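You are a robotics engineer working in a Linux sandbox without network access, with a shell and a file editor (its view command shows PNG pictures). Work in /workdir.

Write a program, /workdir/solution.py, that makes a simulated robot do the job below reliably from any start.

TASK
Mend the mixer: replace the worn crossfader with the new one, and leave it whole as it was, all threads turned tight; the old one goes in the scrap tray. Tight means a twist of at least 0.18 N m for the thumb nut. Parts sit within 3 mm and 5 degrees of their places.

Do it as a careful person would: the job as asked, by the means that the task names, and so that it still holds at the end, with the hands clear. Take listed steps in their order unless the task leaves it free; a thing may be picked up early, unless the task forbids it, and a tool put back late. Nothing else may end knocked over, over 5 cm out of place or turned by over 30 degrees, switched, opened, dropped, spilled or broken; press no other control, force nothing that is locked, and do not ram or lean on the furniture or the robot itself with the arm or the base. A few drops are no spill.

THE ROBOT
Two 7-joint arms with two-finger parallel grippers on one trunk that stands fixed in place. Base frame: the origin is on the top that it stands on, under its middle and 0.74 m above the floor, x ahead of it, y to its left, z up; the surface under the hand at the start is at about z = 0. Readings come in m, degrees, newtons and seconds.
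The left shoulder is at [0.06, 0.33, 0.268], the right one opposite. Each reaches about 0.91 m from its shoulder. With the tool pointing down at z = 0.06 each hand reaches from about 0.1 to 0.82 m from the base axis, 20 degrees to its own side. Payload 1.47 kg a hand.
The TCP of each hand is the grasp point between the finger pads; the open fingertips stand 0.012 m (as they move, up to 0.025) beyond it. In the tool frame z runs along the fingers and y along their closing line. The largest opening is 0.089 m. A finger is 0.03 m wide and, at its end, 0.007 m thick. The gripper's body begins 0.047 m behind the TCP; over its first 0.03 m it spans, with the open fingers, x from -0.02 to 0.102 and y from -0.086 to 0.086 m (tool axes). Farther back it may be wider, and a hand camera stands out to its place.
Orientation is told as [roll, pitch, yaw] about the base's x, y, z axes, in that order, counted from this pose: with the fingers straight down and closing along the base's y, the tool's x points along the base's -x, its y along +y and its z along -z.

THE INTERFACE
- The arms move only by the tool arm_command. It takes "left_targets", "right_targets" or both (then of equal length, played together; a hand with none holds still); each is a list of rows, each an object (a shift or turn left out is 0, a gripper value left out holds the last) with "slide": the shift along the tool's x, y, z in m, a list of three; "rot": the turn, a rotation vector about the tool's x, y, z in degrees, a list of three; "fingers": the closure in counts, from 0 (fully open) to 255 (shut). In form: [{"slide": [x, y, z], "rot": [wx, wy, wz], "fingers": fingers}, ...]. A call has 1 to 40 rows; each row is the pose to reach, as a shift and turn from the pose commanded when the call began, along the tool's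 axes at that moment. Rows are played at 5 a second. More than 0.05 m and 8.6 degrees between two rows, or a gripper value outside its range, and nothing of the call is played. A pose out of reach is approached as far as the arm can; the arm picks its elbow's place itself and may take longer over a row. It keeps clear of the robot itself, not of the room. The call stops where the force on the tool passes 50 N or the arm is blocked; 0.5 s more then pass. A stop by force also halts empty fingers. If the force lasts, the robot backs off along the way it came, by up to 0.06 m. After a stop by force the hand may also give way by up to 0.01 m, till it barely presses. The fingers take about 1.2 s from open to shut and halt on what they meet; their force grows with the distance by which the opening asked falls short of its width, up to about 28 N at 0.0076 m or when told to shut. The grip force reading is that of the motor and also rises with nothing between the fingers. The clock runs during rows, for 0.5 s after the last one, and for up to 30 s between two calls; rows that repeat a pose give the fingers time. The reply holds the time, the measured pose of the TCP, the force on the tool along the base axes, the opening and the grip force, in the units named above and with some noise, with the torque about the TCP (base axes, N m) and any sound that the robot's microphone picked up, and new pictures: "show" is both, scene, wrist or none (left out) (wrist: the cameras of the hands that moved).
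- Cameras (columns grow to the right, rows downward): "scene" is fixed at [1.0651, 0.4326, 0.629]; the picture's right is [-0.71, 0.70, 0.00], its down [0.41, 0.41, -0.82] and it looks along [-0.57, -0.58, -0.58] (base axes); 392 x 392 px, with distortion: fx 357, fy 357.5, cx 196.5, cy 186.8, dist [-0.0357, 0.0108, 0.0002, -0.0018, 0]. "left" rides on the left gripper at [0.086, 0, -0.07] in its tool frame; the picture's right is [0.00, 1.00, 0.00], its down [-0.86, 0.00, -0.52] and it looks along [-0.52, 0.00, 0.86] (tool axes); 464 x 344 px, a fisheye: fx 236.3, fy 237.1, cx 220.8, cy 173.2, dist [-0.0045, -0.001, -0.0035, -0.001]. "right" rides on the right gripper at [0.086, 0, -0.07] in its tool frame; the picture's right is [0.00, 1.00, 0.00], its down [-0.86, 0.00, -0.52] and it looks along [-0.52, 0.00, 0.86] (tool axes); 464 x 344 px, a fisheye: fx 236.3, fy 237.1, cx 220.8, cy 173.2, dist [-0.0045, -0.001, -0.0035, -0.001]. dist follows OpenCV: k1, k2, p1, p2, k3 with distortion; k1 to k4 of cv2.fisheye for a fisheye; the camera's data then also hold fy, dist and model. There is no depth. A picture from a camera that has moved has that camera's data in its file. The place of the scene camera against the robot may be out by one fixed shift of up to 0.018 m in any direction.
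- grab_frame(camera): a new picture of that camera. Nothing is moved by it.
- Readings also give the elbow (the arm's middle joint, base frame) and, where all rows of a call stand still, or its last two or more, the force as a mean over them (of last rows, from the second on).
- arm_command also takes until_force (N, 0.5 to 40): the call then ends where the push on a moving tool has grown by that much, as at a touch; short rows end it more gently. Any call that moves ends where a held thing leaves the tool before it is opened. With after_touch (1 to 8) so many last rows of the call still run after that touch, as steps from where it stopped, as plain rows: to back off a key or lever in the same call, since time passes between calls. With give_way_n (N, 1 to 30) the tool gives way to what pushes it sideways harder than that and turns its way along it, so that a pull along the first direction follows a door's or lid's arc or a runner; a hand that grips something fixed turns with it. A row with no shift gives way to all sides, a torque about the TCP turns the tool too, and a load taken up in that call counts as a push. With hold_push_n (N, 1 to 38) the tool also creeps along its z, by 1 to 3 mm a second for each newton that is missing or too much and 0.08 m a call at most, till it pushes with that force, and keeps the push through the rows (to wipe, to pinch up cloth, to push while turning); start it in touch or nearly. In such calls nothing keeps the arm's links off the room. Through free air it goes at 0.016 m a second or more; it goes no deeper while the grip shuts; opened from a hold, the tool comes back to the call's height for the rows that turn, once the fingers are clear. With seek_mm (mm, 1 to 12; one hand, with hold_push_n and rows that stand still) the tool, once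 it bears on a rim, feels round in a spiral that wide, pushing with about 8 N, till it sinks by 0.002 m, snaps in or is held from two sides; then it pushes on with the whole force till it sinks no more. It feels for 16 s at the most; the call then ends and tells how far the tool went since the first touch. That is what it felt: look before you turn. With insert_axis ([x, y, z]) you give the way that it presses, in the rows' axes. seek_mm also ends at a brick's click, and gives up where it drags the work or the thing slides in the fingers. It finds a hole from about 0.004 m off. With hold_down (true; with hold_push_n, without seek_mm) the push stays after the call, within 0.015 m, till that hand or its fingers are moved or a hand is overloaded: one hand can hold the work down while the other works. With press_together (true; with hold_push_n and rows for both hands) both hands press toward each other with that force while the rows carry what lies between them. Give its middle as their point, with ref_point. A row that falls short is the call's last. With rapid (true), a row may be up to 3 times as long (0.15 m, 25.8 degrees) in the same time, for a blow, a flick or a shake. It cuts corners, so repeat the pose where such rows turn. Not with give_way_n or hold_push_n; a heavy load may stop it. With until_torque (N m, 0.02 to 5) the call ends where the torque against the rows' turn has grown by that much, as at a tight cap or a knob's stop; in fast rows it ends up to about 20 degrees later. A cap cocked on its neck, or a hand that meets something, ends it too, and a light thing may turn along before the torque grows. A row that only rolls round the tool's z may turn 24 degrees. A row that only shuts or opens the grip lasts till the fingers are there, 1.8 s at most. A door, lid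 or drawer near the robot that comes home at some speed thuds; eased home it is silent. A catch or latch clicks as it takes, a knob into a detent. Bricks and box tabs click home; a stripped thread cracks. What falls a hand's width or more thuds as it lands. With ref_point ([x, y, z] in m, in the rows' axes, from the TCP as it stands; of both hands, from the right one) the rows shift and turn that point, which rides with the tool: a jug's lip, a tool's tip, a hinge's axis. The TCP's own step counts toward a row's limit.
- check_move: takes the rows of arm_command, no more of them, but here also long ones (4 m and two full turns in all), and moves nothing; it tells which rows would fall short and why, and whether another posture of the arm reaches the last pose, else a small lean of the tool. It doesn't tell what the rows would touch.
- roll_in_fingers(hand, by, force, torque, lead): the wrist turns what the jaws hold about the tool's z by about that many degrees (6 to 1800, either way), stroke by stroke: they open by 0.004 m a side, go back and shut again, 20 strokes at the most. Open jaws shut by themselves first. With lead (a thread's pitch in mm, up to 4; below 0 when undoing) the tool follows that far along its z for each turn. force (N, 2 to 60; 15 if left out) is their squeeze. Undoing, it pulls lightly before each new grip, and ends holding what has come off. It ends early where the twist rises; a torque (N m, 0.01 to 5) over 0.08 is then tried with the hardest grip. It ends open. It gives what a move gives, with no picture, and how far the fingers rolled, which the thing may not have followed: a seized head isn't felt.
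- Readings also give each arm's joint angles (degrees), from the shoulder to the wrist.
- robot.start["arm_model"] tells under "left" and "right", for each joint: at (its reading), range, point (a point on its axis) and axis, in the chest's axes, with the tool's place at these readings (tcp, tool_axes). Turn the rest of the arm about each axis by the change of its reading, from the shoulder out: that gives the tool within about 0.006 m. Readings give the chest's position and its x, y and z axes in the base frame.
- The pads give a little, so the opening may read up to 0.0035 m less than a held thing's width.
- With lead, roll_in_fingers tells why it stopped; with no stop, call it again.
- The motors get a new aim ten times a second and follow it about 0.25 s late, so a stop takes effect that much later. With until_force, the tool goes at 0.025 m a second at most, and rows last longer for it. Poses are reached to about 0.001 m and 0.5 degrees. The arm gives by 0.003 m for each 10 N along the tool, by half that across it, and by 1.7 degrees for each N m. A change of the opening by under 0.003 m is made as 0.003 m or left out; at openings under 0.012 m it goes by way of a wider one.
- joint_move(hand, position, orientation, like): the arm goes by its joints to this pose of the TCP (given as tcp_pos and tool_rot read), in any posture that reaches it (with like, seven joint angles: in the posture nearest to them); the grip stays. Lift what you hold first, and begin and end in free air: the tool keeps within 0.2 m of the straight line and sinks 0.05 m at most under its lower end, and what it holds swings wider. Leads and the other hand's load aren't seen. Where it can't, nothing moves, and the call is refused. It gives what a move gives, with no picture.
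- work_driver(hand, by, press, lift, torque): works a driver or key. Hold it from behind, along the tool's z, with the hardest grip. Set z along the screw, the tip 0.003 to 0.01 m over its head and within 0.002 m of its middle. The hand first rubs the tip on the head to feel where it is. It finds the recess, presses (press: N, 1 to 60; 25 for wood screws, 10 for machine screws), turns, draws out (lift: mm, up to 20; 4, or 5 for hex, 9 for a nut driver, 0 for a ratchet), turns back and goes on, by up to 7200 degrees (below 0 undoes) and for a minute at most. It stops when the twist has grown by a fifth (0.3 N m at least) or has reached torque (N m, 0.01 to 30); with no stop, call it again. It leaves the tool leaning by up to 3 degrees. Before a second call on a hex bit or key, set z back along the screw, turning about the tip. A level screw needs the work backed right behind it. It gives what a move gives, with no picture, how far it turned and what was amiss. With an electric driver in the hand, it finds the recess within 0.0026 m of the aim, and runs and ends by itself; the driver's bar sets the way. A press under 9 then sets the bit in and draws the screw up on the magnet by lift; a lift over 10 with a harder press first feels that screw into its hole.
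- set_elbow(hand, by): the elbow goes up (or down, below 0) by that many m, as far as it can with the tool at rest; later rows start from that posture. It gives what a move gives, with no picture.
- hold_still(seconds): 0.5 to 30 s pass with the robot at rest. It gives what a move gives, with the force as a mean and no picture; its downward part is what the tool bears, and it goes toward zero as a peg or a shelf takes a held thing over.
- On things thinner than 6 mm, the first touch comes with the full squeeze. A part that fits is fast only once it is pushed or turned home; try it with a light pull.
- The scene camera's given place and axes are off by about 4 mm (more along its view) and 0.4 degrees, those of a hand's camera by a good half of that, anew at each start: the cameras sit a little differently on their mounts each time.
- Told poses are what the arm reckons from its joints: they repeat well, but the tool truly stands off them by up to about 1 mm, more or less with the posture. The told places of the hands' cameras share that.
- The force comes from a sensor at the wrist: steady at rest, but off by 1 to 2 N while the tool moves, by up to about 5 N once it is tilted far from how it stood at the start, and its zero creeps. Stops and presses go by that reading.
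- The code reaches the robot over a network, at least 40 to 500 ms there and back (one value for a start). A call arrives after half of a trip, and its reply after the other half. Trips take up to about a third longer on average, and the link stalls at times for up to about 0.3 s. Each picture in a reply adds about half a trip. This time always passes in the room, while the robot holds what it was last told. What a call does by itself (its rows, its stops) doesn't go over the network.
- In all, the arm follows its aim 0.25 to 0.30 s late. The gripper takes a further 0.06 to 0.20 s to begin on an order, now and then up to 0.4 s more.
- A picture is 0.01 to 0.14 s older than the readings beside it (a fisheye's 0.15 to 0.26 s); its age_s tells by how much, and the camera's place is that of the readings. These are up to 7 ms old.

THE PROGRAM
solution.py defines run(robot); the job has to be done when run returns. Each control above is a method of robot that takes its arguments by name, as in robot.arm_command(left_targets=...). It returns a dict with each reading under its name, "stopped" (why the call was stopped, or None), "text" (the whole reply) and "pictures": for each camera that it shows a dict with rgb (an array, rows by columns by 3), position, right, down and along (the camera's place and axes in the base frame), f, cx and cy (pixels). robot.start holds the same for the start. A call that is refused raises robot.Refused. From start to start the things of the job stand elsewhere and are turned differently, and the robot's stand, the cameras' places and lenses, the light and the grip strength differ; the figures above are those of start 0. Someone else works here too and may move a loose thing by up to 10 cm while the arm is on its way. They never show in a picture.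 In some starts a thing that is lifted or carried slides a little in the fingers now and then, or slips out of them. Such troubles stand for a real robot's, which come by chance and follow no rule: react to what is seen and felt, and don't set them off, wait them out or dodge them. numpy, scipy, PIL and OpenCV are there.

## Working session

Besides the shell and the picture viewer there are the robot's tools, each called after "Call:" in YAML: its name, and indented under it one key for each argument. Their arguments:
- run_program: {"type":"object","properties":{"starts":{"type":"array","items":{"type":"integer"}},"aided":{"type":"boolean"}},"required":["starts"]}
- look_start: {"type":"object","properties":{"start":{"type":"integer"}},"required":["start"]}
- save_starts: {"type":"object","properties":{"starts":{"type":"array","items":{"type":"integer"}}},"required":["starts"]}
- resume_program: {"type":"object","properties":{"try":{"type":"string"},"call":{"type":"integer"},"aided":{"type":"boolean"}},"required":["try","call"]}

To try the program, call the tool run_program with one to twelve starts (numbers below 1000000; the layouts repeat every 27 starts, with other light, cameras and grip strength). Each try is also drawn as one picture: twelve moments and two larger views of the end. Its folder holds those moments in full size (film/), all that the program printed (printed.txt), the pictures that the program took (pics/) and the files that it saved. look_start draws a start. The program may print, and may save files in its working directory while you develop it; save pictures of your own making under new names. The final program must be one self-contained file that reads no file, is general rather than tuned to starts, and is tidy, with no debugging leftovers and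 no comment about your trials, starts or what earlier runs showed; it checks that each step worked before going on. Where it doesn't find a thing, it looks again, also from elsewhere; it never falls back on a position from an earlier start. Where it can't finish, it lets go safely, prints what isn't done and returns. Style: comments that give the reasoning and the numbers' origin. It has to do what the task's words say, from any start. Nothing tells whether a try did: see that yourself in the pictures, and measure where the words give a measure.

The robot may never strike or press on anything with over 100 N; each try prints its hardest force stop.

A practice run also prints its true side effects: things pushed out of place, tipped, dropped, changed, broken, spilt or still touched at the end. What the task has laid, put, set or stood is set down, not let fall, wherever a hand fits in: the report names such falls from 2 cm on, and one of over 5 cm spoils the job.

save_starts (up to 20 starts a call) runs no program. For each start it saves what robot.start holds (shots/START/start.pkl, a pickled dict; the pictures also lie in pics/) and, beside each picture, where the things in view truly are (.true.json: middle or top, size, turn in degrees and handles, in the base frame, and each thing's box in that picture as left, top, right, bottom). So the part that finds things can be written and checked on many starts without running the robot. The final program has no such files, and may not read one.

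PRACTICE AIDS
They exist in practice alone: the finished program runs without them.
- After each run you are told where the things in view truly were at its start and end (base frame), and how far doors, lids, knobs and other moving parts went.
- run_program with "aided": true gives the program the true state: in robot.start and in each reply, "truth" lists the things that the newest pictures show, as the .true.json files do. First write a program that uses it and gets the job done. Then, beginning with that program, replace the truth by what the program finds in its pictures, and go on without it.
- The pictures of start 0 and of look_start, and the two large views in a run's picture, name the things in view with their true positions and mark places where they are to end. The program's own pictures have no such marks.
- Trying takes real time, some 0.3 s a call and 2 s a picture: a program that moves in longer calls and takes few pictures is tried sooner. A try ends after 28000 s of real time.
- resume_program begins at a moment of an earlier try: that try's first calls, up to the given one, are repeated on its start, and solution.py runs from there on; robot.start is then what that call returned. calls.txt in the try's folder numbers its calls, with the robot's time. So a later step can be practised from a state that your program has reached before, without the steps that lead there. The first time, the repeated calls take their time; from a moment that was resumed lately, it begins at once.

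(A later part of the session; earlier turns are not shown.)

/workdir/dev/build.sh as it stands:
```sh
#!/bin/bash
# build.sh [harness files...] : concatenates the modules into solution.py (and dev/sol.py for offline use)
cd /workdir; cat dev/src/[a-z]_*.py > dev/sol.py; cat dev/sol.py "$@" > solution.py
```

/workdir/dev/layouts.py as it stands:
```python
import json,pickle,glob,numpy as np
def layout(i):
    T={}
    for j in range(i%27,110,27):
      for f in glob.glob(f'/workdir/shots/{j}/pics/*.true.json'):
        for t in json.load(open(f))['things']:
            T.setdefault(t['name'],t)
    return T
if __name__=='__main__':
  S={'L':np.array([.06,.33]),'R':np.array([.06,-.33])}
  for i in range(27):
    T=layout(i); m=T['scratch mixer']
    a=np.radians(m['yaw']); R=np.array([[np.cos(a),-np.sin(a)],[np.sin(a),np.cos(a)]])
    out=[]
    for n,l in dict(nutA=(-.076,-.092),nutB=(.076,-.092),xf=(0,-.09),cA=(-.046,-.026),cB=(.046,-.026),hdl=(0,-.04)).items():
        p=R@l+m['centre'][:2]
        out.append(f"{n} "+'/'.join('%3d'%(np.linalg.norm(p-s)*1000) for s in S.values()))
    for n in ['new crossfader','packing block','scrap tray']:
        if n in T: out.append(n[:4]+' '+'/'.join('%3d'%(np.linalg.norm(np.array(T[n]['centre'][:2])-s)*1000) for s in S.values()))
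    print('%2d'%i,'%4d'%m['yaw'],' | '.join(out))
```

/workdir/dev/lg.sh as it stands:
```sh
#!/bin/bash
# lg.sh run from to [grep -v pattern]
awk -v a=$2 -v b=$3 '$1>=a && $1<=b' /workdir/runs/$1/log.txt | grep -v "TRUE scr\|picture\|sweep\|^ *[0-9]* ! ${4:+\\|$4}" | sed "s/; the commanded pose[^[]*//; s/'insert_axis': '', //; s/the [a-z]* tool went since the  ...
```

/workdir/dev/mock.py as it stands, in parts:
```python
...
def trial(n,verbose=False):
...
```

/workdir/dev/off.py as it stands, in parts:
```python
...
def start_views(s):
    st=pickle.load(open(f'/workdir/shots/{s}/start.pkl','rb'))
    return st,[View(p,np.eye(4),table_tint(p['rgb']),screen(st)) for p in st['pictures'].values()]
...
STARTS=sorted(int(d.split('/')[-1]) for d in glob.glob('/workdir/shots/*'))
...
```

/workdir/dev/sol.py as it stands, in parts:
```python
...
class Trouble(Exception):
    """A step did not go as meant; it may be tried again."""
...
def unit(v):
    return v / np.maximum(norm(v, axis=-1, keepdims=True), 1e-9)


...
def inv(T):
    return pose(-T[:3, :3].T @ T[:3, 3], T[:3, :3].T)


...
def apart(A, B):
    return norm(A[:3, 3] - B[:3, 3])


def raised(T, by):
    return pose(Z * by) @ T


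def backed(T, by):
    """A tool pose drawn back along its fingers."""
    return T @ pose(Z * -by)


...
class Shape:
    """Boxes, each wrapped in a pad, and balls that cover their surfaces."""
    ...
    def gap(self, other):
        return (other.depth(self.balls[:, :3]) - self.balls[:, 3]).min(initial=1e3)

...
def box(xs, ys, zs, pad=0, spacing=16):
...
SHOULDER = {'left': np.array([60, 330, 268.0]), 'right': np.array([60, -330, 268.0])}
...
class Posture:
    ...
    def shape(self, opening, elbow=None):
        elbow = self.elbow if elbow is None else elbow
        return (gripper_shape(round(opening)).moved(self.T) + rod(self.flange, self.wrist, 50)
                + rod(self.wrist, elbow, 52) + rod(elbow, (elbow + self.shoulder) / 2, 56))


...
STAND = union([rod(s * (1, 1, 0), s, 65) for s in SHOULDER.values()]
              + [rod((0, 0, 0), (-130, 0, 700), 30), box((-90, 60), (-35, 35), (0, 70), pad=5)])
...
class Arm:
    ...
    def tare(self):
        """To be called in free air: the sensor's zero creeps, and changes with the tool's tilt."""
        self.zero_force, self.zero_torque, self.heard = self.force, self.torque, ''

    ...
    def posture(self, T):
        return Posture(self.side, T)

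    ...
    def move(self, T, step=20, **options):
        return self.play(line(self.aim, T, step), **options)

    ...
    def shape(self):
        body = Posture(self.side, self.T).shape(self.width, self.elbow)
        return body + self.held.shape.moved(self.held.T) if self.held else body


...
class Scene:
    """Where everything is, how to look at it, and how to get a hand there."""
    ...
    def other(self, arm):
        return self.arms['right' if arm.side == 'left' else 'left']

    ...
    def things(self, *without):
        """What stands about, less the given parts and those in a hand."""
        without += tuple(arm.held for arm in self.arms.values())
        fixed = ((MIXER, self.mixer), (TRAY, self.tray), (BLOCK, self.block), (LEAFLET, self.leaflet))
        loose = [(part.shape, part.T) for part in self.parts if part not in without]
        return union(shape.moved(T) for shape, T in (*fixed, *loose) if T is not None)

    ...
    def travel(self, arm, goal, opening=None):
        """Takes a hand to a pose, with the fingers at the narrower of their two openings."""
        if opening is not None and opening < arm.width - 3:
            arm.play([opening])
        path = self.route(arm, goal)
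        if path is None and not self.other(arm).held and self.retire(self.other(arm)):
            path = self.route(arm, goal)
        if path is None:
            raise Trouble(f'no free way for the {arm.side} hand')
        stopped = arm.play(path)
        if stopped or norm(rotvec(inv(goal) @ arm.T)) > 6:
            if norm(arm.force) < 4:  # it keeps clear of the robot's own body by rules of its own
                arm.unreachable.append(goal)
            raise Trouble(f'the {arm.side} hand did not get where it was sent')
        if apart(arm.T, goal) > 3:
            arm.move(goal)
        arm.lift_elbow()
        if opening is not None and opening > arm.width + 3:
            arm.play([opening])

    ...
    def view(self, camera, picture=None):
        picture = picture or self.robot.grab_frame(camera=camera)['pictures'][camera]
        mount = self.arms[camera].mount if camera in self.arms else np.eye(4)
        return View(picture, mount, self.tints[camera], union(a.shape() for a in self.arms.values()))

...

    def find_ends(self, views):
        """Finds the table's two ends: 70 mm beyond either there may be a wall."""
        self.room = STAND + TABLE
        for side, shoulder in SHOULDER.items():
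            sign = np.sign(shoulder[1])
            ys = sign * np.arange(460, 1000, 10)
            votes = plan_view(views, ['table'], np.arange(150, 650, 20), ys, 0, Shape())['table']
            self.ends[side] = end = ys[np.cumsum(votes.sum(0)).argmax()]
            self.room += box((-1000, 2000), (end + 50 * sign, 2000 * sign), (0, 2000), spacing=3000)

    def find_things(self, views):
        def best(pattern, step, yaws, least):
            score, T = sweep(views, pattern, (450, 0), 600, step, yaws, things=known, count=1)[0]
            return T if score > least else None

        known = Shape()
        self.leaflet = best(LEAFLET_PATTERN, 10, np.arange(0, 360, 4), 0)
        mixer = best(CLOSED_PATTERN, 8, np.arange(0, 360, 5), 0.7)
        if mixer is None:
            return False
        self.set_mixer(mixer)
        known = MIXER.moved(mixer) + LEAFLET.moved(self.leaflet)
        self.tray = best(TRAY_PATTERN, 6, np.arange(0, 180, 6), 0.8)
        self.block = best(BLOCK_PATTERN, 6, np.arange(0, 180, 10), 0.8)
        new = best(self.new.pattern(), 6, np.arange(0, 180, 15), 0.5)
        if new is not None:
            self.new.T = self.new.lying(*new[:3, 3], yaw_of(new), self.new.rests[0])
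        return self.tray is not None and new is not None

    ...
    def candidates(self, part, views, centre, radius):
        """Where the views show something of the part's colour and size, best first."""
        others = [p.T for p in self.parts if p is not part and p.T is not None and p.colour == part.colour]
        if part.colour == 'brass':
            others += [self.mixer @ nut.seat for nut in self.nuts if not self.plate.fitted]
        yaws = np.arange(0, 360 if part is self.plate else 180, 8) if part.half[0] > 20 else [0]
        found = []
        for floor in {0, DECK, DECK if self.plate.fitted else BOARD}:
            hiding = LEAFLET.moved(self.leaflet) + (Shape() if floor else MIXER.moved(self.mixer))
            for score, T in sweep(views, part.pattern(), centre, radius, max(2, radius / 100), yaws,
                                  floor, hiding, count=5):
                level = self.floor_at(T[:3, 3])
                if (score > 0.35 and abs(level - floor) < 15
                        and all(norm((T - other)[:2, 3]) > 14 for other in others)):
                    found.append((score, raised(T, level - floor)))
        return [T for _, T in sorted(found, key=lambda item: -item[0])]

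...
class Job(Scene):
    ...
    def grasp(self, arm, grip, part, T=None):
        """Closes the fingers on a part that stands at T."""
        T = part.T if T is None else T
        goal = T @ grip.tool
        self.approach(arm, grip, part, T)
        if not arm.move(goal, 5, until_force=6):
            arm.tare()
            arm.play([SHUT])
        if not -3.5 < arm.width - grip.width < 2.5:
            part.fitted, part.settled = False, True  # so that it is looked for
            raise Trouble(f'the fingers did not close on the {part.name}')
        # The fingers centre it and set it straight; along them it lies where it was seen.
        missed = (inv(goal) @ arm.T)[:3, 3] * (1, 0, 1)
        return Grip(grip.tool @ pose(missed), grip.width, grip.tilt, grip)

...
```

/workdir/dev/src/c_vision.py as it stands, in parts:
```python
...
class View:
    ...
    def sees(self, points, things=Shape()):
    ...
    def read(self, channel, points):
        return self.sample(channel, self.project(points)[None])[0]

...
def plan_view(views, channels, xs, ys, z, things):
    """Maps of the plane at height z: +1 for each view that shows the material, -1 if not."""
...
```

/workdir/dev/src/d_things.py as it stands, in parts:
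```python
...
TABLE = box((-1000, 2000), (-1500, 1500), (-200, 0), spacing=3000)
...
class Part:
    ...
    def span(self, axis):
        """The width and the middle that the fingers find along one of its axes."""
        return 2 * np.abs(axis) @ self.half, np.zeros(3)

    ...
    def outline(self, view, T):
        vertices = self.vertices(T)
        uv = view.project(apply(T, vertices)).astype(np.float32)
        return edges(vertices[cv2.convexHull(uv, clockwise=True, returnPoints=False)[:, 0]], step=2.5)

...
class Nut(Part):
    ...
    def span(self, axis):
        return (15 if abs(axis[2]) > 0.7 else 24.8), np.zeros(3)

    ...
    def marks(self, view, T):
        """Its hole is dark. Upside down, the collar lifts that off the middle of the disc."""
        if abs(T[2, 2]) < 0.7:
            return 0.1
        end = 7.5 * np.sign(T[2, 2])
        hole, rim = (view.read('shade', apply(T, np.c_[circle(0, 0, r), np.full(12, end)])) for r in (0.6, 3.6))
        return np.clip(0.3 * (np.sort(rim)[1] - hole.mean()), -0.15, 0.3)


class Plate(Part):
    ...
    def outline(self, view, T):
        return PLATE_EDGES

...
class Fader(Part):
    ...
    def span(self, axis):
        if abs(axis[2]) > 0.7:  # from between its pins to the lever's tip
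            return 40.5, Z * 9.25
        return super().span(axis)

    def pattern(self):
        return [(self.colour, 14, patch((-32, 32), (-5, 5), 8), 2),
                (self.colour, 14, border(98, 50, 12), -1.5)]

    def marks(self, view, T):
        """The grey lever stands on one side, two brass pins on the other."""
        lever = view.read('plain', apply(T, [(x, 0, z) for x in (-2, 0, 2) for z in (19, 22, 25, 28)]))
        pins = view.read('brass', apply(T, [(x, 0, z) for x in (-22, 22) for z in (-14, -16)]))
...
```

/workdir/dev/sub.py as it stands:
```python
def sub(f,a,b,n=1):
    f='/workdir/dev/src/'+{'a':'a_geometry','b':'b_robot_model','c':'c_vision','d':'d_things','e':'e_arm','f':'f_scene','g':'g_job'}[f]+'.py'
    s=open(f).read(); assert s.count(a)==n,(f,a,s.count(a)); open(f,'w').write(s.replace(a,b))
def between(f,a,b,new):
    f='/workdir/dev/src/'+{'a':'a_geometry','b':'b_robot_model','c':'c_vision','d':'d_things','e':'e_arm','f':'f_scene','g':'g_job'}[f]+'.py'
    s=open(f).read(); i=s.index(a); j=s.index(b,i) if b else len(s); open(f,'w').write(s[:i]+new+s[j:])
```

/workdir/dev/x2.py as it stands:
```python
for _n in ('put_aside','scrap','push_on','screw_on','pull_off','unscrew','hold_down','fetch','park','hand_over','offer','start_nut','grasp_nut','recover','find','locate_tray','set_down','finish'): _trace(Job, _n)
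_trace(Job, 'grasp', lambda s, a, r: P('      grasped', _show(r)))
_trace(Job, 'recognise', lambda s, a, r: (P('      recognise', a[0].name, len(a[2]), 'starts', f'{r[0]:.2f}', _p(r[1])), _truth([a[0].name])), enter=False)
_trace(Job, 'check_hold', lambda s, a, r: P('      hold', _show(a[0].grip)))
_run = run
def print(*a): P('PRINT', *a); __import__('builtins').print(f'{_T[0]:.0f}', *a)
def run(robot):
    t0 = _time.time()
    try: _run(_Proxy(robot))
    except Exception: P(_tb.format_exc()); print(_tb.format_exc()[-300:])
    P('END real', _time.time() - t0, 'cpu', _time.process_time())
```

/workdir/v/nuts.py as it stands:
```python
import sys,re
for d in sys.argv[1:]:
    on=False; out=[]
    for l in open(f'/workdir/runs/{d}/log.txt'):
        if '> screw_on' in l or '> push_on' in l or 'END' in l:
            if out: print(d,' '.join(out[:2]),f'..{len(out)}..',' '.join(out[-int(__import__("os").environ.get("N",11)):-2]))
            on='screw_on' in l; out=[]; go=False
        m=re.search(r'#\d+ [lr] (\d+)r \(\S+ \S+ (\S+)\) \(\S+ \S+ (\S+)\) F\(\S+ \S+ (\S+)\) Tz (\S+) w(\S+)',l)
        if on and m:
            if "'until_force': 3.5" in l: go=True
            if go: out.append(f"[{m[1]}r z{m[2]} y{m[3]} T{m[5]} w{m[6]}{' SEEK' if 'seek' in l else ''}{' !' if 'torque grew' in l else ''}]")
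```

View /workdir/v/a.png

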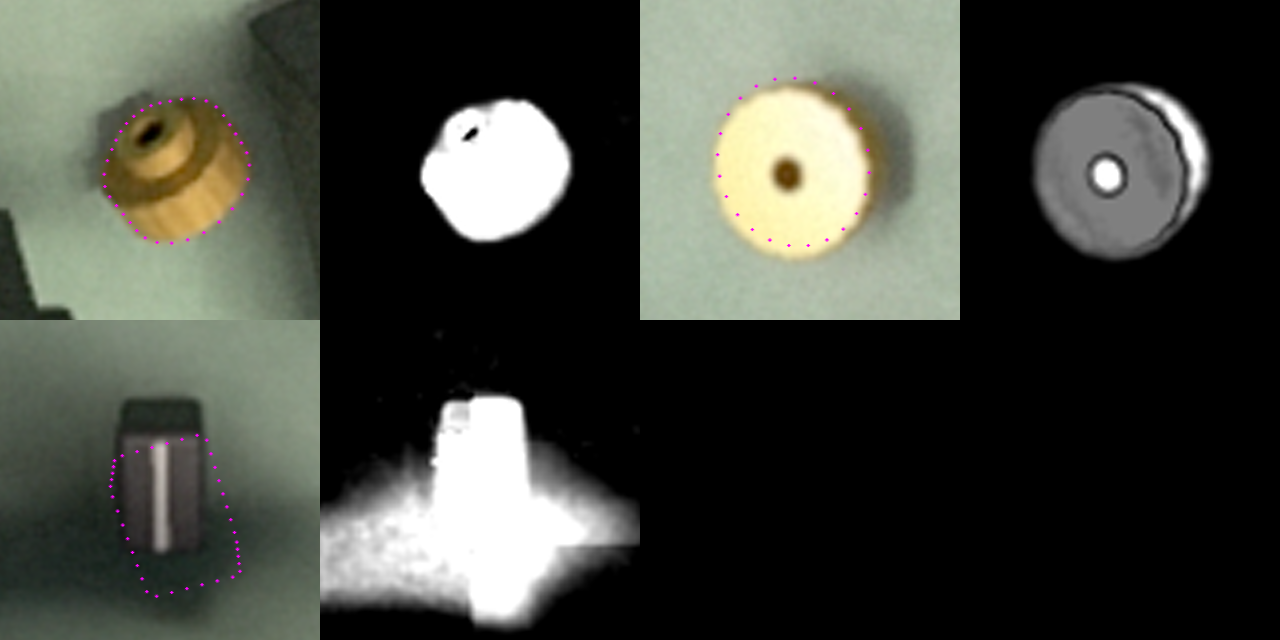

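```bash
cd /workdir; cat > v/e1.py <<'EOF'
import sys; sys.path.insert(0,'dev')
from sub import *
between('d','''        """Its hole is dark. Upside''','''        hole, rim =''','''        """Its hole is dark, and the collar sets that off from the middle of the outline."""
        facing = T[:3, 2] @ unit(view.T[:3, 3] - T[:3, 3])
        if abs(facing) < 0.3:
            return 0.1
        end = 7.5 * np.sign(facing)
''')
sub('f',"if (score > 0.35 and abs","if (score > 0.25 and abs")
sub('d',"""        return super().span(axis)

""","""        return super().span(axis)

    def grip(self, rest, yaw, tilt):
        grip = super().grip(rest, yaw, tilt)
        if grip.width == 40.5:  # the lever is thin and lies halfway up: the fingers go deeper
            grip.tool = inv(rest) @ raised(rest @ grip.tool, -3)
        return grip

""")
sub('g',"""        if not arm.move(goal, 5, until_force=6):
            arm.tare()
""","""        if arm.move(goal, 5, until_force=6) and apart(arm.T, goal) < 2.5:
            arm.move(backed(arm.T, 1))  # the tips met what the part stands on
        if apart(arm.T, goal) < 4:
            arm.tare()
""")
sub('g',"""        if not -3.5 < arm.width - grip.width < 2.5:""","""        if not -3.5 < arm.width - grip.width < 2.5:""")
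EOF
python3 v/e1.py; dev/build.sh dev/harness.py dev/x2.py; OMP_NUM_THREADS=1 python3 v/t13.py nut
cat > v/m1.py <<'EOF'
import sys; sys.path.insert(0,'dev')
from mock import *
r0=Scene.route
def route(self,arm,goal):
    p=r0(self,arm,goal)
    if p is None:
        for nm,T in (('start',arm.aim),('goal',goal)):
            P=arm.posture(T); sh=P.shape(arm.width)
            print(arm.side,nm,T[:3,3].round(),T[:3,2].round(2),'wrist',P.wrist.round(),'elbow',P.elbow.round(),'stretch %.0f spin %.0f'%(P.stretch,P.spin),'gaps things %.0f room %.0f other %.0f'%(sh.gap(self.things()),sh.gap(self.room),sh.gap(self.other(arm).shape())))
    return p
Scene.route=route
j=trial(25); print(j.mixer.round(2),j.leaflet.round(2),j.ends)
EOF
OMP_NUM_THREADS=1 python3 v/m1.py
```

```text
020_start62 19 thumb nut score 1.23 err 2.2 up -0.0 moved 90
thumb nut 22 median [1.13 1.04 1.  ] bad 1
left start [340. 409. 380.] [ 0.  0. -1.] wrist [267. 388. 627.] elbow [-60. 296. 538.] stretch 418 spin -16 gaps things 346 room 28 other 318
left goal [108. -34. 126.] [ 0.37 -0.67 -0.64] wrist [ 75. 119. 332.] elbow [ 56. 385. 561.] stretch 221 spin -133 gaps things 20 room 28 other 48
left start [340. 409. 380.] [ 0.  0. -1.] wrist [267. 388. 627.] elbow [-60. 296. 538.] stretch 418 spin -16 gaps things 346 room 28 other 468
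left goal [108. -34. 126.] [ 0.37 -0.67 -0.64] wrist [ 75. 119. 332.] elbow [ 56. 385. 561.] stretch 221 spin -133 gaps things 20 room 28 other 282
25 FAIL Trouble no free way for the left hand 100s cpu 14 | h65(40,-120) L |
[[-1.20e-01  9.90e-01  0.00e+00  2.31e+02]
 [-9.90e-01 -1.20e-01  0.00e+00 -1.05e+02]
 [ 0.00e+00  0.00e+00  1.00e+00  0.00e+00]
 [ 0.00e+00  0.00e+00  0.00e+00  1.00e+00]] [[-2.00e-02  1.00e+00  0.00e+00  5.15e+02]
 [-1.00e+00 -2.00e-02  0.00e+00 -1.69e+02]
 [ 0.00e+00  0.00e+00  1.00e+00  0.00e+00]
 [ 0.00e+00  0.00e+00  0.00e+00  1.00e+00]] {'left': np.float64(470.0), 'right': np.float64(-780.0)}
```

```bash
cd /workdir; cat > v/w3.py <<'EOF'
import sys; sys.path.insert(0,'dev')
from off import *
for s in STARTS:
    st,V=start_views(s); e=[]
    for sign in (1,-1):
        ys=sign*np.arange(440,1000,10)
        votes=plan_view(V,['table'],np.arange(150,650,20),ys,0,Shape())['table'].sum(0)
        end=int(ys[np.cumsum(votes).argmax()])
        P=np.array(list(product(range(0,900,30),[end+70*sign],range(0,300,20))),float)
        sh=np.concatenate([v.read('shade',P[v.sees(P)]) for v in V if v.sees(P).any()]+[np.zeros(0)])
        e.append('%4d n %4d %s'%(end,len(sh),np.percentile(sh,(10,50,90)).round(1) if len(sh) else ''))
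    print(s%27,*e,sep=' | ')
EOF
python3 v/w3.py
```

```text
0 |  570 n  197 [-1.2 -1.2 -1.1] | -670 n  454 [-1.9 -0.2  0.1]
1 |  670 n  190 [-1.3 -1.1 -1.1] | -590 n  514 [-1.9 -0.3 -0.1]
2 |  770 n  151 [-1.1 -1.1 -1. ] | -470 n  491 [-1.9 -0.1  0. ]
3 |  680 n  105 [-1.3 -1.2 -1.1] | -580 n  512 [-2.  -0.3 -0.2]
4 |  570 n  216 [-1.3 -1.2 -1.1] | -680 n  320 [-1.8  0.1  0.4]
5 |  670 n  652 [-1.3 -1.1 -1. ] | -580 n   69 [-2.  -0.1  0. ]
6 |  670 n  452 [-1.3 -1.1 -1.1] | -580 n  100 [-2.  -0.2 -0.1]
7 |  480 n  225 [-1.3 -1.1 -1.1] | -760 n  425 [-1.9 -0.1  0.1]
8 |  670 n  657 [-1.2 -1.1 -1. ] | -560 n  117 [-0.9 -0.1 -0. ]
9 |  680 n  128 [-1.3 -1.2 -1.1] | -570 n  410 [-1.9 -0.1 -0. ]
10 |  560 n  484 [-1.3 -1.2 -1.1] | -680 n  130 [-0.8 -0.1 -0. ]
11 |  680 n  706 [-1.2 -1.1 -1. ] | -570 n   60 [-2.  -0.2 -0.1]
12 |  670 n  331 [-1.3 -1.2 -1.1] | -570 n   68 [-2.1 -0.3 -0.2]
13 |  670 n  633 [-1.2 -1.1 -1. ] | -580 n   91 [-2.  -0.1 -0. ]
14 |  680 n  528 [-1.3 -1.2 -1.1] | -580 n   50 [-2.  -0.2 -0.1]
15 |  660 n  495 [-1.2 -1.1 -1. ] | -570 n  159 [-1.9 -0.1 -0. ]
16 |  670 n  144 [-1.3 -1.2 -1.2] | -550 n  384 [-1.5 -0.2 -0.1]
17 |  770 n  161 [-1.2 -1.1 -1. ] | -470 n  376 [-1.3 -0.2 -0.1]
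18 |  670 n  177 [-1.4 -1.2 -1.1] | -570 n  465 [-1.9  0.   0.2]
19 |  580 n  794 [-1.3 -1.1 -1. ] | -670 n   87 [-2.1 -0.2 -0.1]
20 |  680 n  450 [-1.3 -1.2 -1.1] | -570 n   72 [-2.  -0.2 -0.2]
21 |  570 n  583 [-1.3 -1.2 -1. ] | -670 n   36 [-2.  -0.4 -0.2]
22 |  670 n  365 [-1.3 -1.1 -1. ] | -580 n  105 [-2.  -0.2 -0.1]
23 |  740 n  640 [-1.2 -1.1 -1. ] | -470 n  156 [-2.  -0.2 -0. ]
24 |  670 n  139 [-1.2 -1.1 -1. ] | -570 n  422 [-1.9 -0.1  0.1]
25 |  470 n  440 [-1.8 -0.2  0.3] | -780 n   66 [-1.2 -1.  -1. ]
26 |  680 n  156 [-1.3 -1.1 -1.1] | -580 n  458 [-1.9 -0.1  0. ]
0 |  580 n  131 [-1.2 -1.1 -1.1] | -680 n  413 [-1.9 -0.2  0.1]
11 |  670 n  106 [-1.3 -1.2 -1.1] | -570 n  402 [-1.9  0.   0.2]
17 |  770 n  278 [-1.3 -1.2 -1.1] | -470 n  152 [-2.  -0.2 -0.1]
25 |  470 n  160 [-1.9 -0.   0.4] | -780 n   33 [-1.1 -1.  -0.9]
17 |  770 n  161 [-1.3 -1.2 -1.1] | -470 n  436 [-1.5 -0.2 -0.1]
25 |  470 n  133 [-1.9 -0.1  0.3] | -770 n   43 [-1.1 -0.9 -0.9]
17 |  780 n   84 [-1.3 -1.2 -1.1] | -470 n  322 [-1.4 -0.1 -0. ]
```

```bash
cd /workdir; cat > v/e1.py <<'EOF'
import sys; sys.path.insert(0,'dev')
from sub import *
between('f',"    def find_ends(self","    def find_things(",'''    def find_ends(self, views):
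        """Finds the table's ends. 70 mm beyond each is a wall, evenly shaded, or another table."""
        self.room = STAND + TABLE
        for side, shoulder in SHOULDER.items():
            sign = np.sign(shoulder[1])
            ys = sign * np.arange(460, 1000, 10)
            votes = plan_view(views, ['table'], np.arange(150, 650, 20), ys, 0, Shape())['table']
            self.ends[side] = end = ys[np.cumsum(votes.sum(0)).argmax()]
            beyond = np.array(list(product(range(0, 900, 30), [end + 70 * sign], range(0, 300, 20))))
            shades = np.concatenate([view.read('shade', beyond)[view.sees(beyond)] for view in views])
            varied = len(shades) > 20 and np.ptp(np.percentile(shades, (10, 90))) > 0.6
            self.room += box((-1000, 2000), (end + 50 * sign, 2000 * sign), (0, 250 if varied else 2000),
                             spacing=3000)

''')
sub('f',"""        if path is None:
            raise Trouble(f'no free way""","""        if path is None:
            if not (self.other(arm).held or arm.held):
                arm.unreachable.append(goal)
            raise Trouble(f'no free way""")
EOF
python3 v/e1.py; dev/build.sh dev/harness.py dev/x2.py; OMP_NUM_THREADS=1 python3 dev/mock.py 25 7 2>&1 | tail -20;  W=230 dev/lg.sh 020_start52 120 150;  W=230 dev/lg.sh 020_start52 660 730 | head -70
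```

```text
7 ok 1009s cpu 26 | h20(0,25) L|h35(-85,55) L|h35(0,55) L|<110> L24|<270> L|L|h20(0,25) L Re @460,-210,89|R8e L @459,-280,90|L|<110> L24|<270> L|L|L|L
25 ok 1026s cpu 29 | h65(40,-120) L|h50(-40,-120) R|h50(40,-120) L|<270> L|<150> R-8|L|h20(28,25) R|L-32x L8e R @389,209,129|L|<270> L|<150> R-8|L|L|L
 121 #56 r set_elbow (338.4 -499.1 382.1) (0 0 180) F(-0.2 0.3 -0.2) Tz 0.00 w0.0 j7 -20 {'by': (0.22558172745716165)} 
 126 #57 r 17r (175.0 -102.7 188.8) (0 0 -97) F(-0.3 0.2 -0.2) Tz -0.01 w0.0 j7 -38 
 127 #58 r set_elbow (175.2 -103.0 188.7) (0 0 -97) F(-0.3 0.2 -0.4) Tz 0.00 w0.0 j7 -31 {'by': (0.01758722889750743)} 
 128 #59 r 1r (175.2 -103.0 188.7) (0 0 -97) F(-0.2 0.3 -0.3) Tz 0.00 w36.0 j7 -31 
 128 view 14 right
 128 mixer (231.6 -106.7 0.0) yaw -97.1 share 0.80 n 180 
 128 > hold_down left (108.4 -35.4 96.3) yaw 28.5 up (0.00 0.77 -0.64)
 132 #61 l 1r (342.7 498.6 380.6) (-0 -0 180) F(-0.4 -0.4 0.1) Tz 0.00 w0.0 j7 -14 
 139 #62 l 31r (110.4 -20.2 235.5) (53 -14 -156) F(0.4 -0.6 0.5) Tz -0.03 w0.0 j7 173 
 139 PRINT Trying again: the left hand did not get where it was sent
 139 > recover
 140 #63 l 1r (110.4 -20.3 235.5) (53 -14 -156) F(0.4 -0.5 0.3) Tz -0.03 w14.0 j7 173 
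 141 #64 l 3r (104.1 3.5 252.7) (53 -13 -156) F(0.6 -0.2 0.0) Tz -0.07 w14.0 j7 160 
 142 #65 r 1r (175.2 -103.0 188.6) (0 0 -97) F(-0.5 0.2 -0.3) Tz 0.00 w50.0 j7 -31 
 144 #66 r 3r (175.1 -102.2 219.9) (0 0 -97) F(-0.5 0.5 -0.4) Tz 0.00 w50.0 j7 -31 
 144 > put_aside channel fader cap
 144 > pull_off channel fader cap
 149 #67 l 19r (338.5 500.9 379.5) (0 -0 180) F(0.0 -0.5 -0.4) Tz 0.00 w14.0 j7 46 
 660 #268 r 4r (141.7 -96.7 119.6) (0 0 -97) F(-0.7 0.5 0.1) Tz 0.01 w18.1 j7 -23 
 661 #269 l 5r (259.5 -131.5 124.1) (20 -0 142) F(0.3 0.0 0.1) Tz -0.01 w0.0 j7 16 
 667 #270 l 24r (340.8 499.9 379.9) (0 0 180) F(0.5 -0.2 0.6) Tz 0.00 w0.0 j7 -28 
 667 > locate_tray right
 671 #271 r 12r (254.2 123.3 159.6) (-0 0 -97) F(-0.8 0.5 0.3) Tz 0.01 w18.1 j7 -14 
 671 view 25 right
 671 > set_down right (249.0 111.0 21.5) yaw -92.0 45
 673 #273 r 5r (249.5 112.2 87.7) (-0 0 -92) F(-0.4 0.4 0.8) Tz 0.01 w18.1 j7 -16 
 676 #274 r 17r (249.4 111.7 41.3) (-0 0 -92) F(-0.4 0.2 1.0) Tz 0.01 w18.1 j7 -14 {'until_force': 3.5} row 15: TOUCH
 677 #275 r 1r (249.3 111.7 41.2) (-0 0 -92) F(-0.6 0.5 0.7) Tz 0.01 w32.1 j7 -14 
 679 #276 r 3r (249.1 111.6 71.5) (-0 0 -92) F(-0.6 0.4 0.3) Tz 0.01 w32.1 j7 -15 
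 679 > push_on new crossfader
 679 > fetch new crossfader function
 679 > find new crossfader left (127.9 210.8 33.7) yaw -135.0 up (-0.53 0.00 -0.85)
 684 #277 r 24r (341.5 -500.2 380.7) (-0 0 -180) F(0.0 0.2 0.4) Tz 0.02 w32.1 j7 -15 
 685 #278 r set_elbow (341.7 -499.2 380.5) (0 0 -180) F(-0.5 0.3 0.6) Tz 0.01 w32.1 j7 -21 {'by': (0.013030058081729863)} 
 691 #279 l 24r (104.1 200.1 164.4) (-0 -32 45) F(0.3 0.1 1.2) Tz -0.02 w0.0 j7 -82 
 693 #280 l set_elbow (104.1 199.8 164.5) (-0 -32 45) F(0.1 0.1 1.3) Tz -0.04 w0.0 j7 -36 {'by': (0.163586274834486)} 
 695 #281 l 1r (103.0 200.9 163.7) (-0 -32 45) F(0.1 -0.2 1.1) Tz -0.02 w36.0 j7 -36 
 695 view 26 left
 695 recognise new crossfader 0 starts 0.00 None
 695 TRUE new crossfader (123 211 9) 34.0 90
 695 recognise new crossfader 12 starts 1.05 (119.2 216.6 9.0) yaw 32.2 up (0.00 1.00 0.00)
 695 TRUE new crossfader (123 211 9) 34.0 90
 695 PRINT Trying again: no hand can get at the new crossfader
 695 > recover
 696 #283 l 1r (103.5 200.7 164.2) (-0 -32 45) F(0.6 -0.2 1.2) Tz 0.01 w50.0 j7 -36 
 698 #284 l 3r (91.9 191.1 190.1) (-0 -32 45) F(0.2 -0.5 0.9) Tz 0.00 w50.0 j7 -36 
 698 > push_on new crossfader
 698 > fetch new crossfader function
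 698 > find new crossfader left None
 699 #285 l 3r (97.3 195.7 164.1) (-0 -32 45) F(0.0 -0.1 0.9) Tz -0.03 w50.0 j7 -35 
 699 view 27 left
 699 recognise new crossfader 1 starts 1.13 (119.8 214.5 9.0) yaw 32.5 up (0.00 1.00 0.00)
 699 TRUE new crossfader (123 211 9) 34.0 90
 699 > grasp left grip(w40 (-6.6 24.7 9.3) z(0.53 -0.85 -0.00)) new crossfader
 701 #287 l 6r (103.5 194.2 63.0) (-0 -32 32) F(0.6 0.0 0.9) Tz -0.01 w50.0 j7 -34 
 702 #288 l 1r (103.5 194.0 63.0) (-0 -32 32) F(0.7 0.0 1.3) Tz 0.00 w54.7 j7 -34 
 704 #289 l 7r (118.8 203.5 33.6) (-0 -32 32) F(0.5 0.3 1.3) Tz -0.02 w54.7 j7 -31 {'until_force': 6} 
 706 #290 l 1r (118.5 203.9 34.4) (-0 -32 33) F(0.7 0.2 2.1) Tz 0.00 w23.7 j7 -31 
 706 PRINT Trying again: the fingers did not close on the new crossfader
 706 > recover
 708 #291 l 1r (118.5 204.0 34.4) (-0 -32 33) F(0.5 0.1 1.4) Tz -0.02 w37.2 j7 -31 
 709 #292 l 3r (104.9 196.4 59.9) (-0 -32 33) F(0.4 0.1 1.2) Tz -0.03 w37.2 j7 -34 
 709 > push_on new crossfader
 709 > fetch new crossfader function
 709 > find new crossfader left (119.2 203.2 33.7) yaw -147.5 up (-0.53 0.00 -0.85)
 712 #293 l 13r (170.5 161.2 84.6) (0 15 15) F(0.1 -0.1 0.3) Tz 0.00 w37.2 j7 -101 
 714 #294 l set_elbow (170.2 161.2 84.8) (0 15 15) F(0.0 0.3 0.3) Tz 0.01 w37.2 j7 -120 {'by': (0.04602721488932502)} 
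 714 view 28 left
 714 recognise new crossfader 1 starts 0.39 (123.0 220.1 9.0) yaw 34.7 up (0.00 1.00 0.00)
 714 TRUE new crossfader (131 206 9) 34.0 90
 714 recognise new crossfader 13 starts 1.21 (128.5 211.6 9.0) yaw 34.2 up (-0.00 1.00 0.00)
 714 TRUE new crossfader (131 206 9) 34.0 90
 714 > grasp left grip(w40 (-6.6 24.7 9.3) z(0.53 -0.85 -0.00)) new crossfader
 719 #296 l 13r (113.0 190.7 62.6) (0 -32 34) F(0.9 0.2 1.1) Tz 0.00 w37.2 j7 -14 
 720 #297 l set_elbow (112.9 191.1 62.6) (0 -32 34) F(0.5 0.0 1.5) Tz -0.02 w37.2 j7 -19 {'by': (0.014067499894016237)} 
 721 #298 l 1r (112.9 191.1 62.6) (0 -32 34) F(0.6 0.0 1.4) Tz -0.01 w54.5 j7 -19 
 723 #299 l 7r (127.9 201.6 33.8) (0 -32 34) F(0.3 -0.2 1.2) Tz -0.01 w54.5 j7 -18 {'until_force': 6} 
 725 #300 l 1r (127.8 201.1 33.9) (0 -32 34) F(0.5 0.3 1.3) Tz -0.03 w40.5 j7 -18 
 725 grasped grip(w40 (-6.5 24.9 9.3) z(0.53 -0.85 -0.00))
 726 #301 l 3r (127.6 201.0 59.2) (0 -32 34) F(0.3 -0.3 0.9) Tz -0.02 w40.5 j7 -21 
 726 > park left function
 726 > set_down left (290.0 290.0 9.0) yaw 139.1 up (0.00 1.00 0.00)
```

```bash
cd /workdir; W=200 dev/lg.sh 020_start30 500 565 | head -50; python3 v/nuts.py 020_start52 020_start47 020_start30 020_start37 020_start51 020_start45 020_start60 020_start63 020_start67 | cut -c1-220 | head -40
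```

```text
 500 #189 l 2r (605.2 130.2 108.7) (0 0 -67) F(3.5 3.5 -7.0) Tz 0.01 w25.5 j7 100 
 505 #190 l 15r (605.5 129.3 109.0) (0 0 22) F(-1.6 2.4 0.6) Tz -0.01 w25.5 j7 -150 
 509 #191 l 13r (605.5 129.4 109.4) (-0 0 -67) F(0.8 4.4 -0.2) Tz 0.00 w25.5 j7 100 
 510 #192 l 2r (604.9 128.3 112.8) (-0 -0 -68) F(-0.2 -0.1 -1.0) Tz 0.00 w25.5 j7 100 
 512 #193 l 4r (605.1 128.6 123.4) (-0 -0 -68) F(-0.1 0.2 -0.7) Tz 0.00 w25.5 j7 100 {'until_force': 6} 
 513 #194 l 2r (605.4 128.9 140.5) (-0 -0 -68) F(-0.1 0.2 -1.0) Tz 0.00 w25.5 j7 100 
 513 > park left
 513 > set_down left (700.0 330.0 7.5) yaw -67.7
 517 #195 l 13r (699.0 330.3 53.2) (0 0 -68) F(-0.2 0.2 -0.6) Tz 0.00 w25.5 j7 83 
 519 #196 l set_elbow (699.3 329.9 53.4) (0 -0 -68) F(-0.2 0.2 -1.0) Tz 0.01 w25.5 j7 104 {'by': (0.07797657670764124)} 
 522 #197 l 13r (699.2 329.2 29.4) (0 0 -68) F(0.0 0.3 -0.1) Tz 0.01 w25.5 j7 98 {'until_force': 3.5} row 10: TOUCH
 523 #198 l 1r (699.2 329.2 29.4) (0 0 -68) F(-0.1 0.2 -0.4) Tz 0.01 w39.7 j7 98 
 525 #199 l 3r (698.9 329.9 59.2) (0 -0 -68) F(0.0 0.2 -0.3) Tz 0.00 w39.7 j7 96 
 525 > put_aside fader plate
 525 > pull_off fader plate
 525 > locate_mixer left (584.5 38.0 108.0) yaw 22.2 up (0.00 0.00 -1.00)
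 529 #200 l 16r (596.9 43.4 189.5) (0 -0 -158) F(0.0 0.3 -0.6) Tz 0.01 w39.7 j7 40 
 529 view 20 left
 529 mixer (548.6 23.8 0.0) yaw 112.3 share 0.65 n 122 
 531 #202 l 1r (596.7 43.1 188.9) (0 -0 -158) F(-0.1 0.5 -0.3) Tz 0.01 w24.4 j7 40 
 533 #203 l 4r (584.3 38.6 143.2) (0 -0 -158) F(0.0 0.4 -0.1) Tz 0.01 w24.4 j7 40 
 534 #204 l 1r (584.1 38.8 143.3) (0 -0 -158) F(0.0 0.5 -0.3) Tz 0.01 w24.4 j7 40 
 535 #205 l 1r (584.1 38.8 142.3) (0 -0 -157) F(0.1 0.4 -0.3) Tz 0.00 w24.4 j7 40 
 536 #206 l 1r (584.1 38.7 142.4) (0 -0 -157) F(0.1 0.5 -0.3) Tz 0.01 w24.4 j7 40 
 537 #207 l 1r (583.8 37.1 141.6) (-0 0 -158) F(0.0 0.2 -0.2) Tz 0.01 w24.4 j7 40 
 537 view 21 left
 537 mixer (548.9 24.5 0.0) yaw 112.3 share 0.41 n 77 
 537 PRINT Trying again: the mixer is not where it was
 537 > recover
 539 #209 l 1r (584.1 37.6 141.3) (-0 0 -158) F(-0.1 0.3 -0.4) Tz 0.01 w38.3 j7 40 
 540 #210 l 3r (584.2 37.2 170.9) (-0 0 -158) F(0.0 0.4 -0.4) Tz 0.00 w38.3 j7 41 
 540 > put_aside fader plate
 540 > pull_off fader plate
 540 > locate_mixer left (583.8 38.2 108.0) yaw 22.3 up (0.00 0.00 -1.00)
 542 #211 l 3r (595.0 42.4 187.3) (-0 0 -158) F(0.0 0.2 -0.2) Tz 0.00 w38.3 j7 40 
 542 view 22 left
 542 mixer (548.6 24.2 0.0) yaw 112.2 share 0.72 n 136 
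 544 #213 l 1r (594.9 42.5 187.1) (-0 0 -158) F(0.1 0.3 -0.3) Tz 0.01 w24.4 j7 40 
 546 #214 l 4r (584.4 38.6 142.0) (-0 0 -158) F(0.0 0.3 -0.3) Tz 0.00 w24.4 j7 40 
 547 #215 l 1r (584.1 38.5 142.1) (-0 0 -158) F(0.0 0.3 -0.4) Tz 0.00 w24.4 j7 40 
 548 #216 l 1r (584.1 38.5 142.1) (-0 0 -158) F(0.0 0.3 -0.4) Tz 0.00 w24.4 j7 40 
 548 view 23 left
 548 mixer (548.9 23.6 0.0) yaw 112.4 share 0.52 n 98 
 548 > grasp left grip(w10 (0.0 24.0 34.5) z(0.00 0.00 -1.00)) fader plate
 550 #218 l 1r (584.1 38.5 142.1) (-0 0 -158) F(0.0 0.2 -0.4) Tz 0.00 w24.4 j7 40 
 552 #219 l 7r (584.2 37.1 107.5) (-0 0 -158) F(0.0 0.5 0.0) Tz 0.01 w24.4 j7 39 {'until_force': 6} 
 554 #220 l 1r (584.1 37.6 107.4) (-0 0 -158) F(0.0 1.5 -0.1) Tz -0.02 w9.9 j7 39 
 554 grasped grip(w10 (0.0 24.1 33.9) z(0.00 0.00 -1.00))
 555 #221 l 2r (583.8 37.9 111.6) (-0 0 -158) F(-0.1 0.5 -2.4) Tz 0.00 w9.9 j7 40 
 556 #222 l 2r (584.0 37.7 118.0) (-0 0 -158) F(-1.6 1.9 0.6) Tz 0.17 w9.9 j7 40 
020_start52 [6r z106.7 y-118 T-0.03 w24.8] [13r z106.0 y-27 T0.00 w24.8] ..24.. [13r z102.8 y-27 T-0.01 w24.8] [15r z102.5 y-117 T-0.03 w24.8] [13r z101.9 y-28 T-0.01 w24.8] [15r z102.2 y-117 T-0.01 w24.8] [34r z101.7 y-
020_start52 [6r z112.1 y-28 T0.00 w25.6] [22r z111.3 y163 T0.05 w25.6] ..31.. [24r z107.8 y-27 T0.04 w25.6] [22r z107.3 y162 T0.01 w25.6] [24r z107.8 y-27 T0.03 w25.2] [22r z107.5 y162 T0.06 w25.2] [24r z107.3 y-27 T0.03
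020_start47 [6r z108.9 y-72 T-0.01 w24.8] [13r z106.5 y18 T0.02 w24.8] ..26.. [13r z105.5 y17 T0.01 w24.8] [15r z104.9 y-72 T0.01 w24.8] [34r z104.2 y18 T0.03 w24.8] [15r z104.6 y-72 T0.01 w24.8] [34r z104.6 y-91 T-0.11 
020_start47 [6r z110.9 y-122 T-0.01 w24.8] [18r z110.3 y98 T0.04 w24.8] ..39.. [20r z106.0 y-122 T0.00 w25.2] [18r z105.5 y98 T0.06 w25.2] [20r z105.7 y-122 T-0.03 w25.6] [18r z105.3 y98 T0.06 w25.6] [20r z105.7 y-122 T-
020_start30 [6r z109.2 y-18 T-0.02 w24.9] [5r z106.7 y-18 T-0.05 w24.9 SEEK] ..27.. [13r z101.6 y72 T-0.05 w24.9] [15r z102.2 y-18 T0.00 w24.9] [34r z101.5 y72 T-0.07 w24.9] [15r z101.6 y-18 T-0.02 w24.9] [34r z101.0 y-2
020_start30 [6r z107.8 y-67 T0.01 w25.5] [13r z107.4 y22 T0.03 w25.5] ..26.. [13r z103.2 y22 T-0.01 w25.2] [15r z103.7 y-67 T0.02 w25.2] [34r z103.2 y22 T0.03 w25.2] [15r z103.0 y-67 T-0.03 w25.2] [34r z103.0 y-81 T-0.14
020_start37 [6r z107.0 y-37 T-0.02 w25.2] [13r z106.0 y53 T0.02 w25.2] ..24.. [13r z103.1 y53 T0.03 w25.2] [15r z103.1 y-36 T0.02 w25.2] [13r z102.5 y53 T0.03 w24.8] [15r z102.9 y-36 T0.00 w24.8] [34r z102.3 y54 T-0.12 w
020_start37 [6r z112.1 y-97 T0.02 w24.8] [16r z110.3 y143 T0.05 w24.8] ..214.. [2r z108.9 y-117 T0.13 w24.8] [2r z108.9 y-121 T0.11 w24.8] [2r z108.7 y-125 T0.10 w24.8] [2r z108.7 y-129 T0.13 w24.8] [2r z109.0 y-133 T0.1
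020_start51 [6r z109.7 y-74 T0.00 w25.1] [5r z107.6 y-74 T0.01 w24.8 SEEK] ..27.. [13r z102.6 y16 T-0.02 w24.8] [15r z103.1 y-74 T0.02 w24.8] [34r z102.3 y16 T0.10 w24.8] [15r z102.1 y-74 T-0.04 w24.8] [2r z102.0 y-78 T0
020_start51 [6r z113.8 y-134 T0.06 w25.7] [5r z111.1 y-134 T0.04 w25.7 SEEK] ..71.. [2r z106.7 y117 T0.23 w25.7] [2r z106.4 y113 T0.21 w25.7] [2r z106.4 y109 T0.13 w25.7] [2r z106.3 y105 T0.10 w25.1] [18r z106.3 y-133 T0
020_start45 [6r z107.3 y-70 T0.00 w24.7] [13r z105.8 y20 T0.02 w24.7] ..26.. [13r z104.0 y19 T0.02 w24.7] [15r z104.4 y-70 T0.00 w24.7] [34r z103.9 y20 T-0.04 w24.7] [15r z103.5 y-70 T0.01 w24.7] [34r z103.4 y-93 T-0.08 
020_start45 [6r z107.2 y-50 T-0.01 w25.5] [13r z106.4 y40 T0.00 w25.5] ..24.. [13r z102.8 y40 T-0.01 w25.5] [15r z104.0 y-50 T0.00 w25.5] [13r z103.1 y40 T-0.06 w25.5] [15r z102.5 y-50 T0.00 w25.5] [34r z101.9 y40 T0.02 
020_start60 [6r z107.6 y-75 T-0.02 w25.4] [13r z106.7 y15 T0.00 w25.4] ..29.. [15r z102.9 y-75 T0.02 w25.0] [34r z102.8 y-86 T-0.11 w25.0 !] [2r z101.9 y-90 T0.04 w25.4] [2r z101.8 y-94 T0.10 w25.4] [2r z101.8 y-98 T0.14
020_start60 [6r z107.4 y-65 T-0.03 w25.4] [13r z106.4 y25 T0.01 w25.4] ..25.. [15r z103.4 y-65 T0.00 w25.0] [13r z102.3 y25 T0.00 w25.0] [15r z103.0 y-65 T0.00 w25.0] [34r z102.2 y26 T-0.13 w25.0 !] [15r z102.4 y-64 T-0.
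020_start63 [6r z110.3 y-142 T0.02 w24.7] [16r z109.8 y97 T0.04 w24.7] ..47.. [18r z105.9 y-143 T0.05 w24.7] [16r z105.6 y97 T0.03 w24.7] [18r z105.9 y-143 T0.09 w24.7] [16r z105.8 y-152 T-0.05 w24.7 !] [2r z105.7 y-156 
020_start63 [6r z111.3 y-53 T0.01 w24.7] [5r z107.4 y-53 T0.03 w24.7 SEEK] ..26.. [15r z103.0 y-53 T0.04 w24.7] [13r z102.3 y37 T-0.01 w24.7] [15r z102.5 y-53 T0.04 w24.7] [34r z101.6 y37 T0.09 w24.7] [15r z102.7 y-53 T0
020_start67 [6r z110.0 y-71 T0.02 w25.0] [5r z109.0 y-73 T0.03 w25.0 SEEK] ..33.. [15r z105.1 y-70 T0.01 w25.0] [34r z104.8 y20 T0.03 w25.0] [15r z104.4 y-71 T0.04 w25.0] [34r z104.4 y-76 T-0.09 w25.0 !] [2r z104.4 y-79 
020_start67 [6r z107.2 y-61 T0.02 w25.7] [13r z106.8 y28 T0.03 w25.7] ..23.. [15r z103.8 y-61 T0.03 w25.7] [13r z103.4 y29 T0.04 w25.7] [15r z103.2 y-61 T0.04 w25.7] [13r z102.9 y29 T-0.01 w25.7] [15r z103.1 y-61 T0.04 w
```

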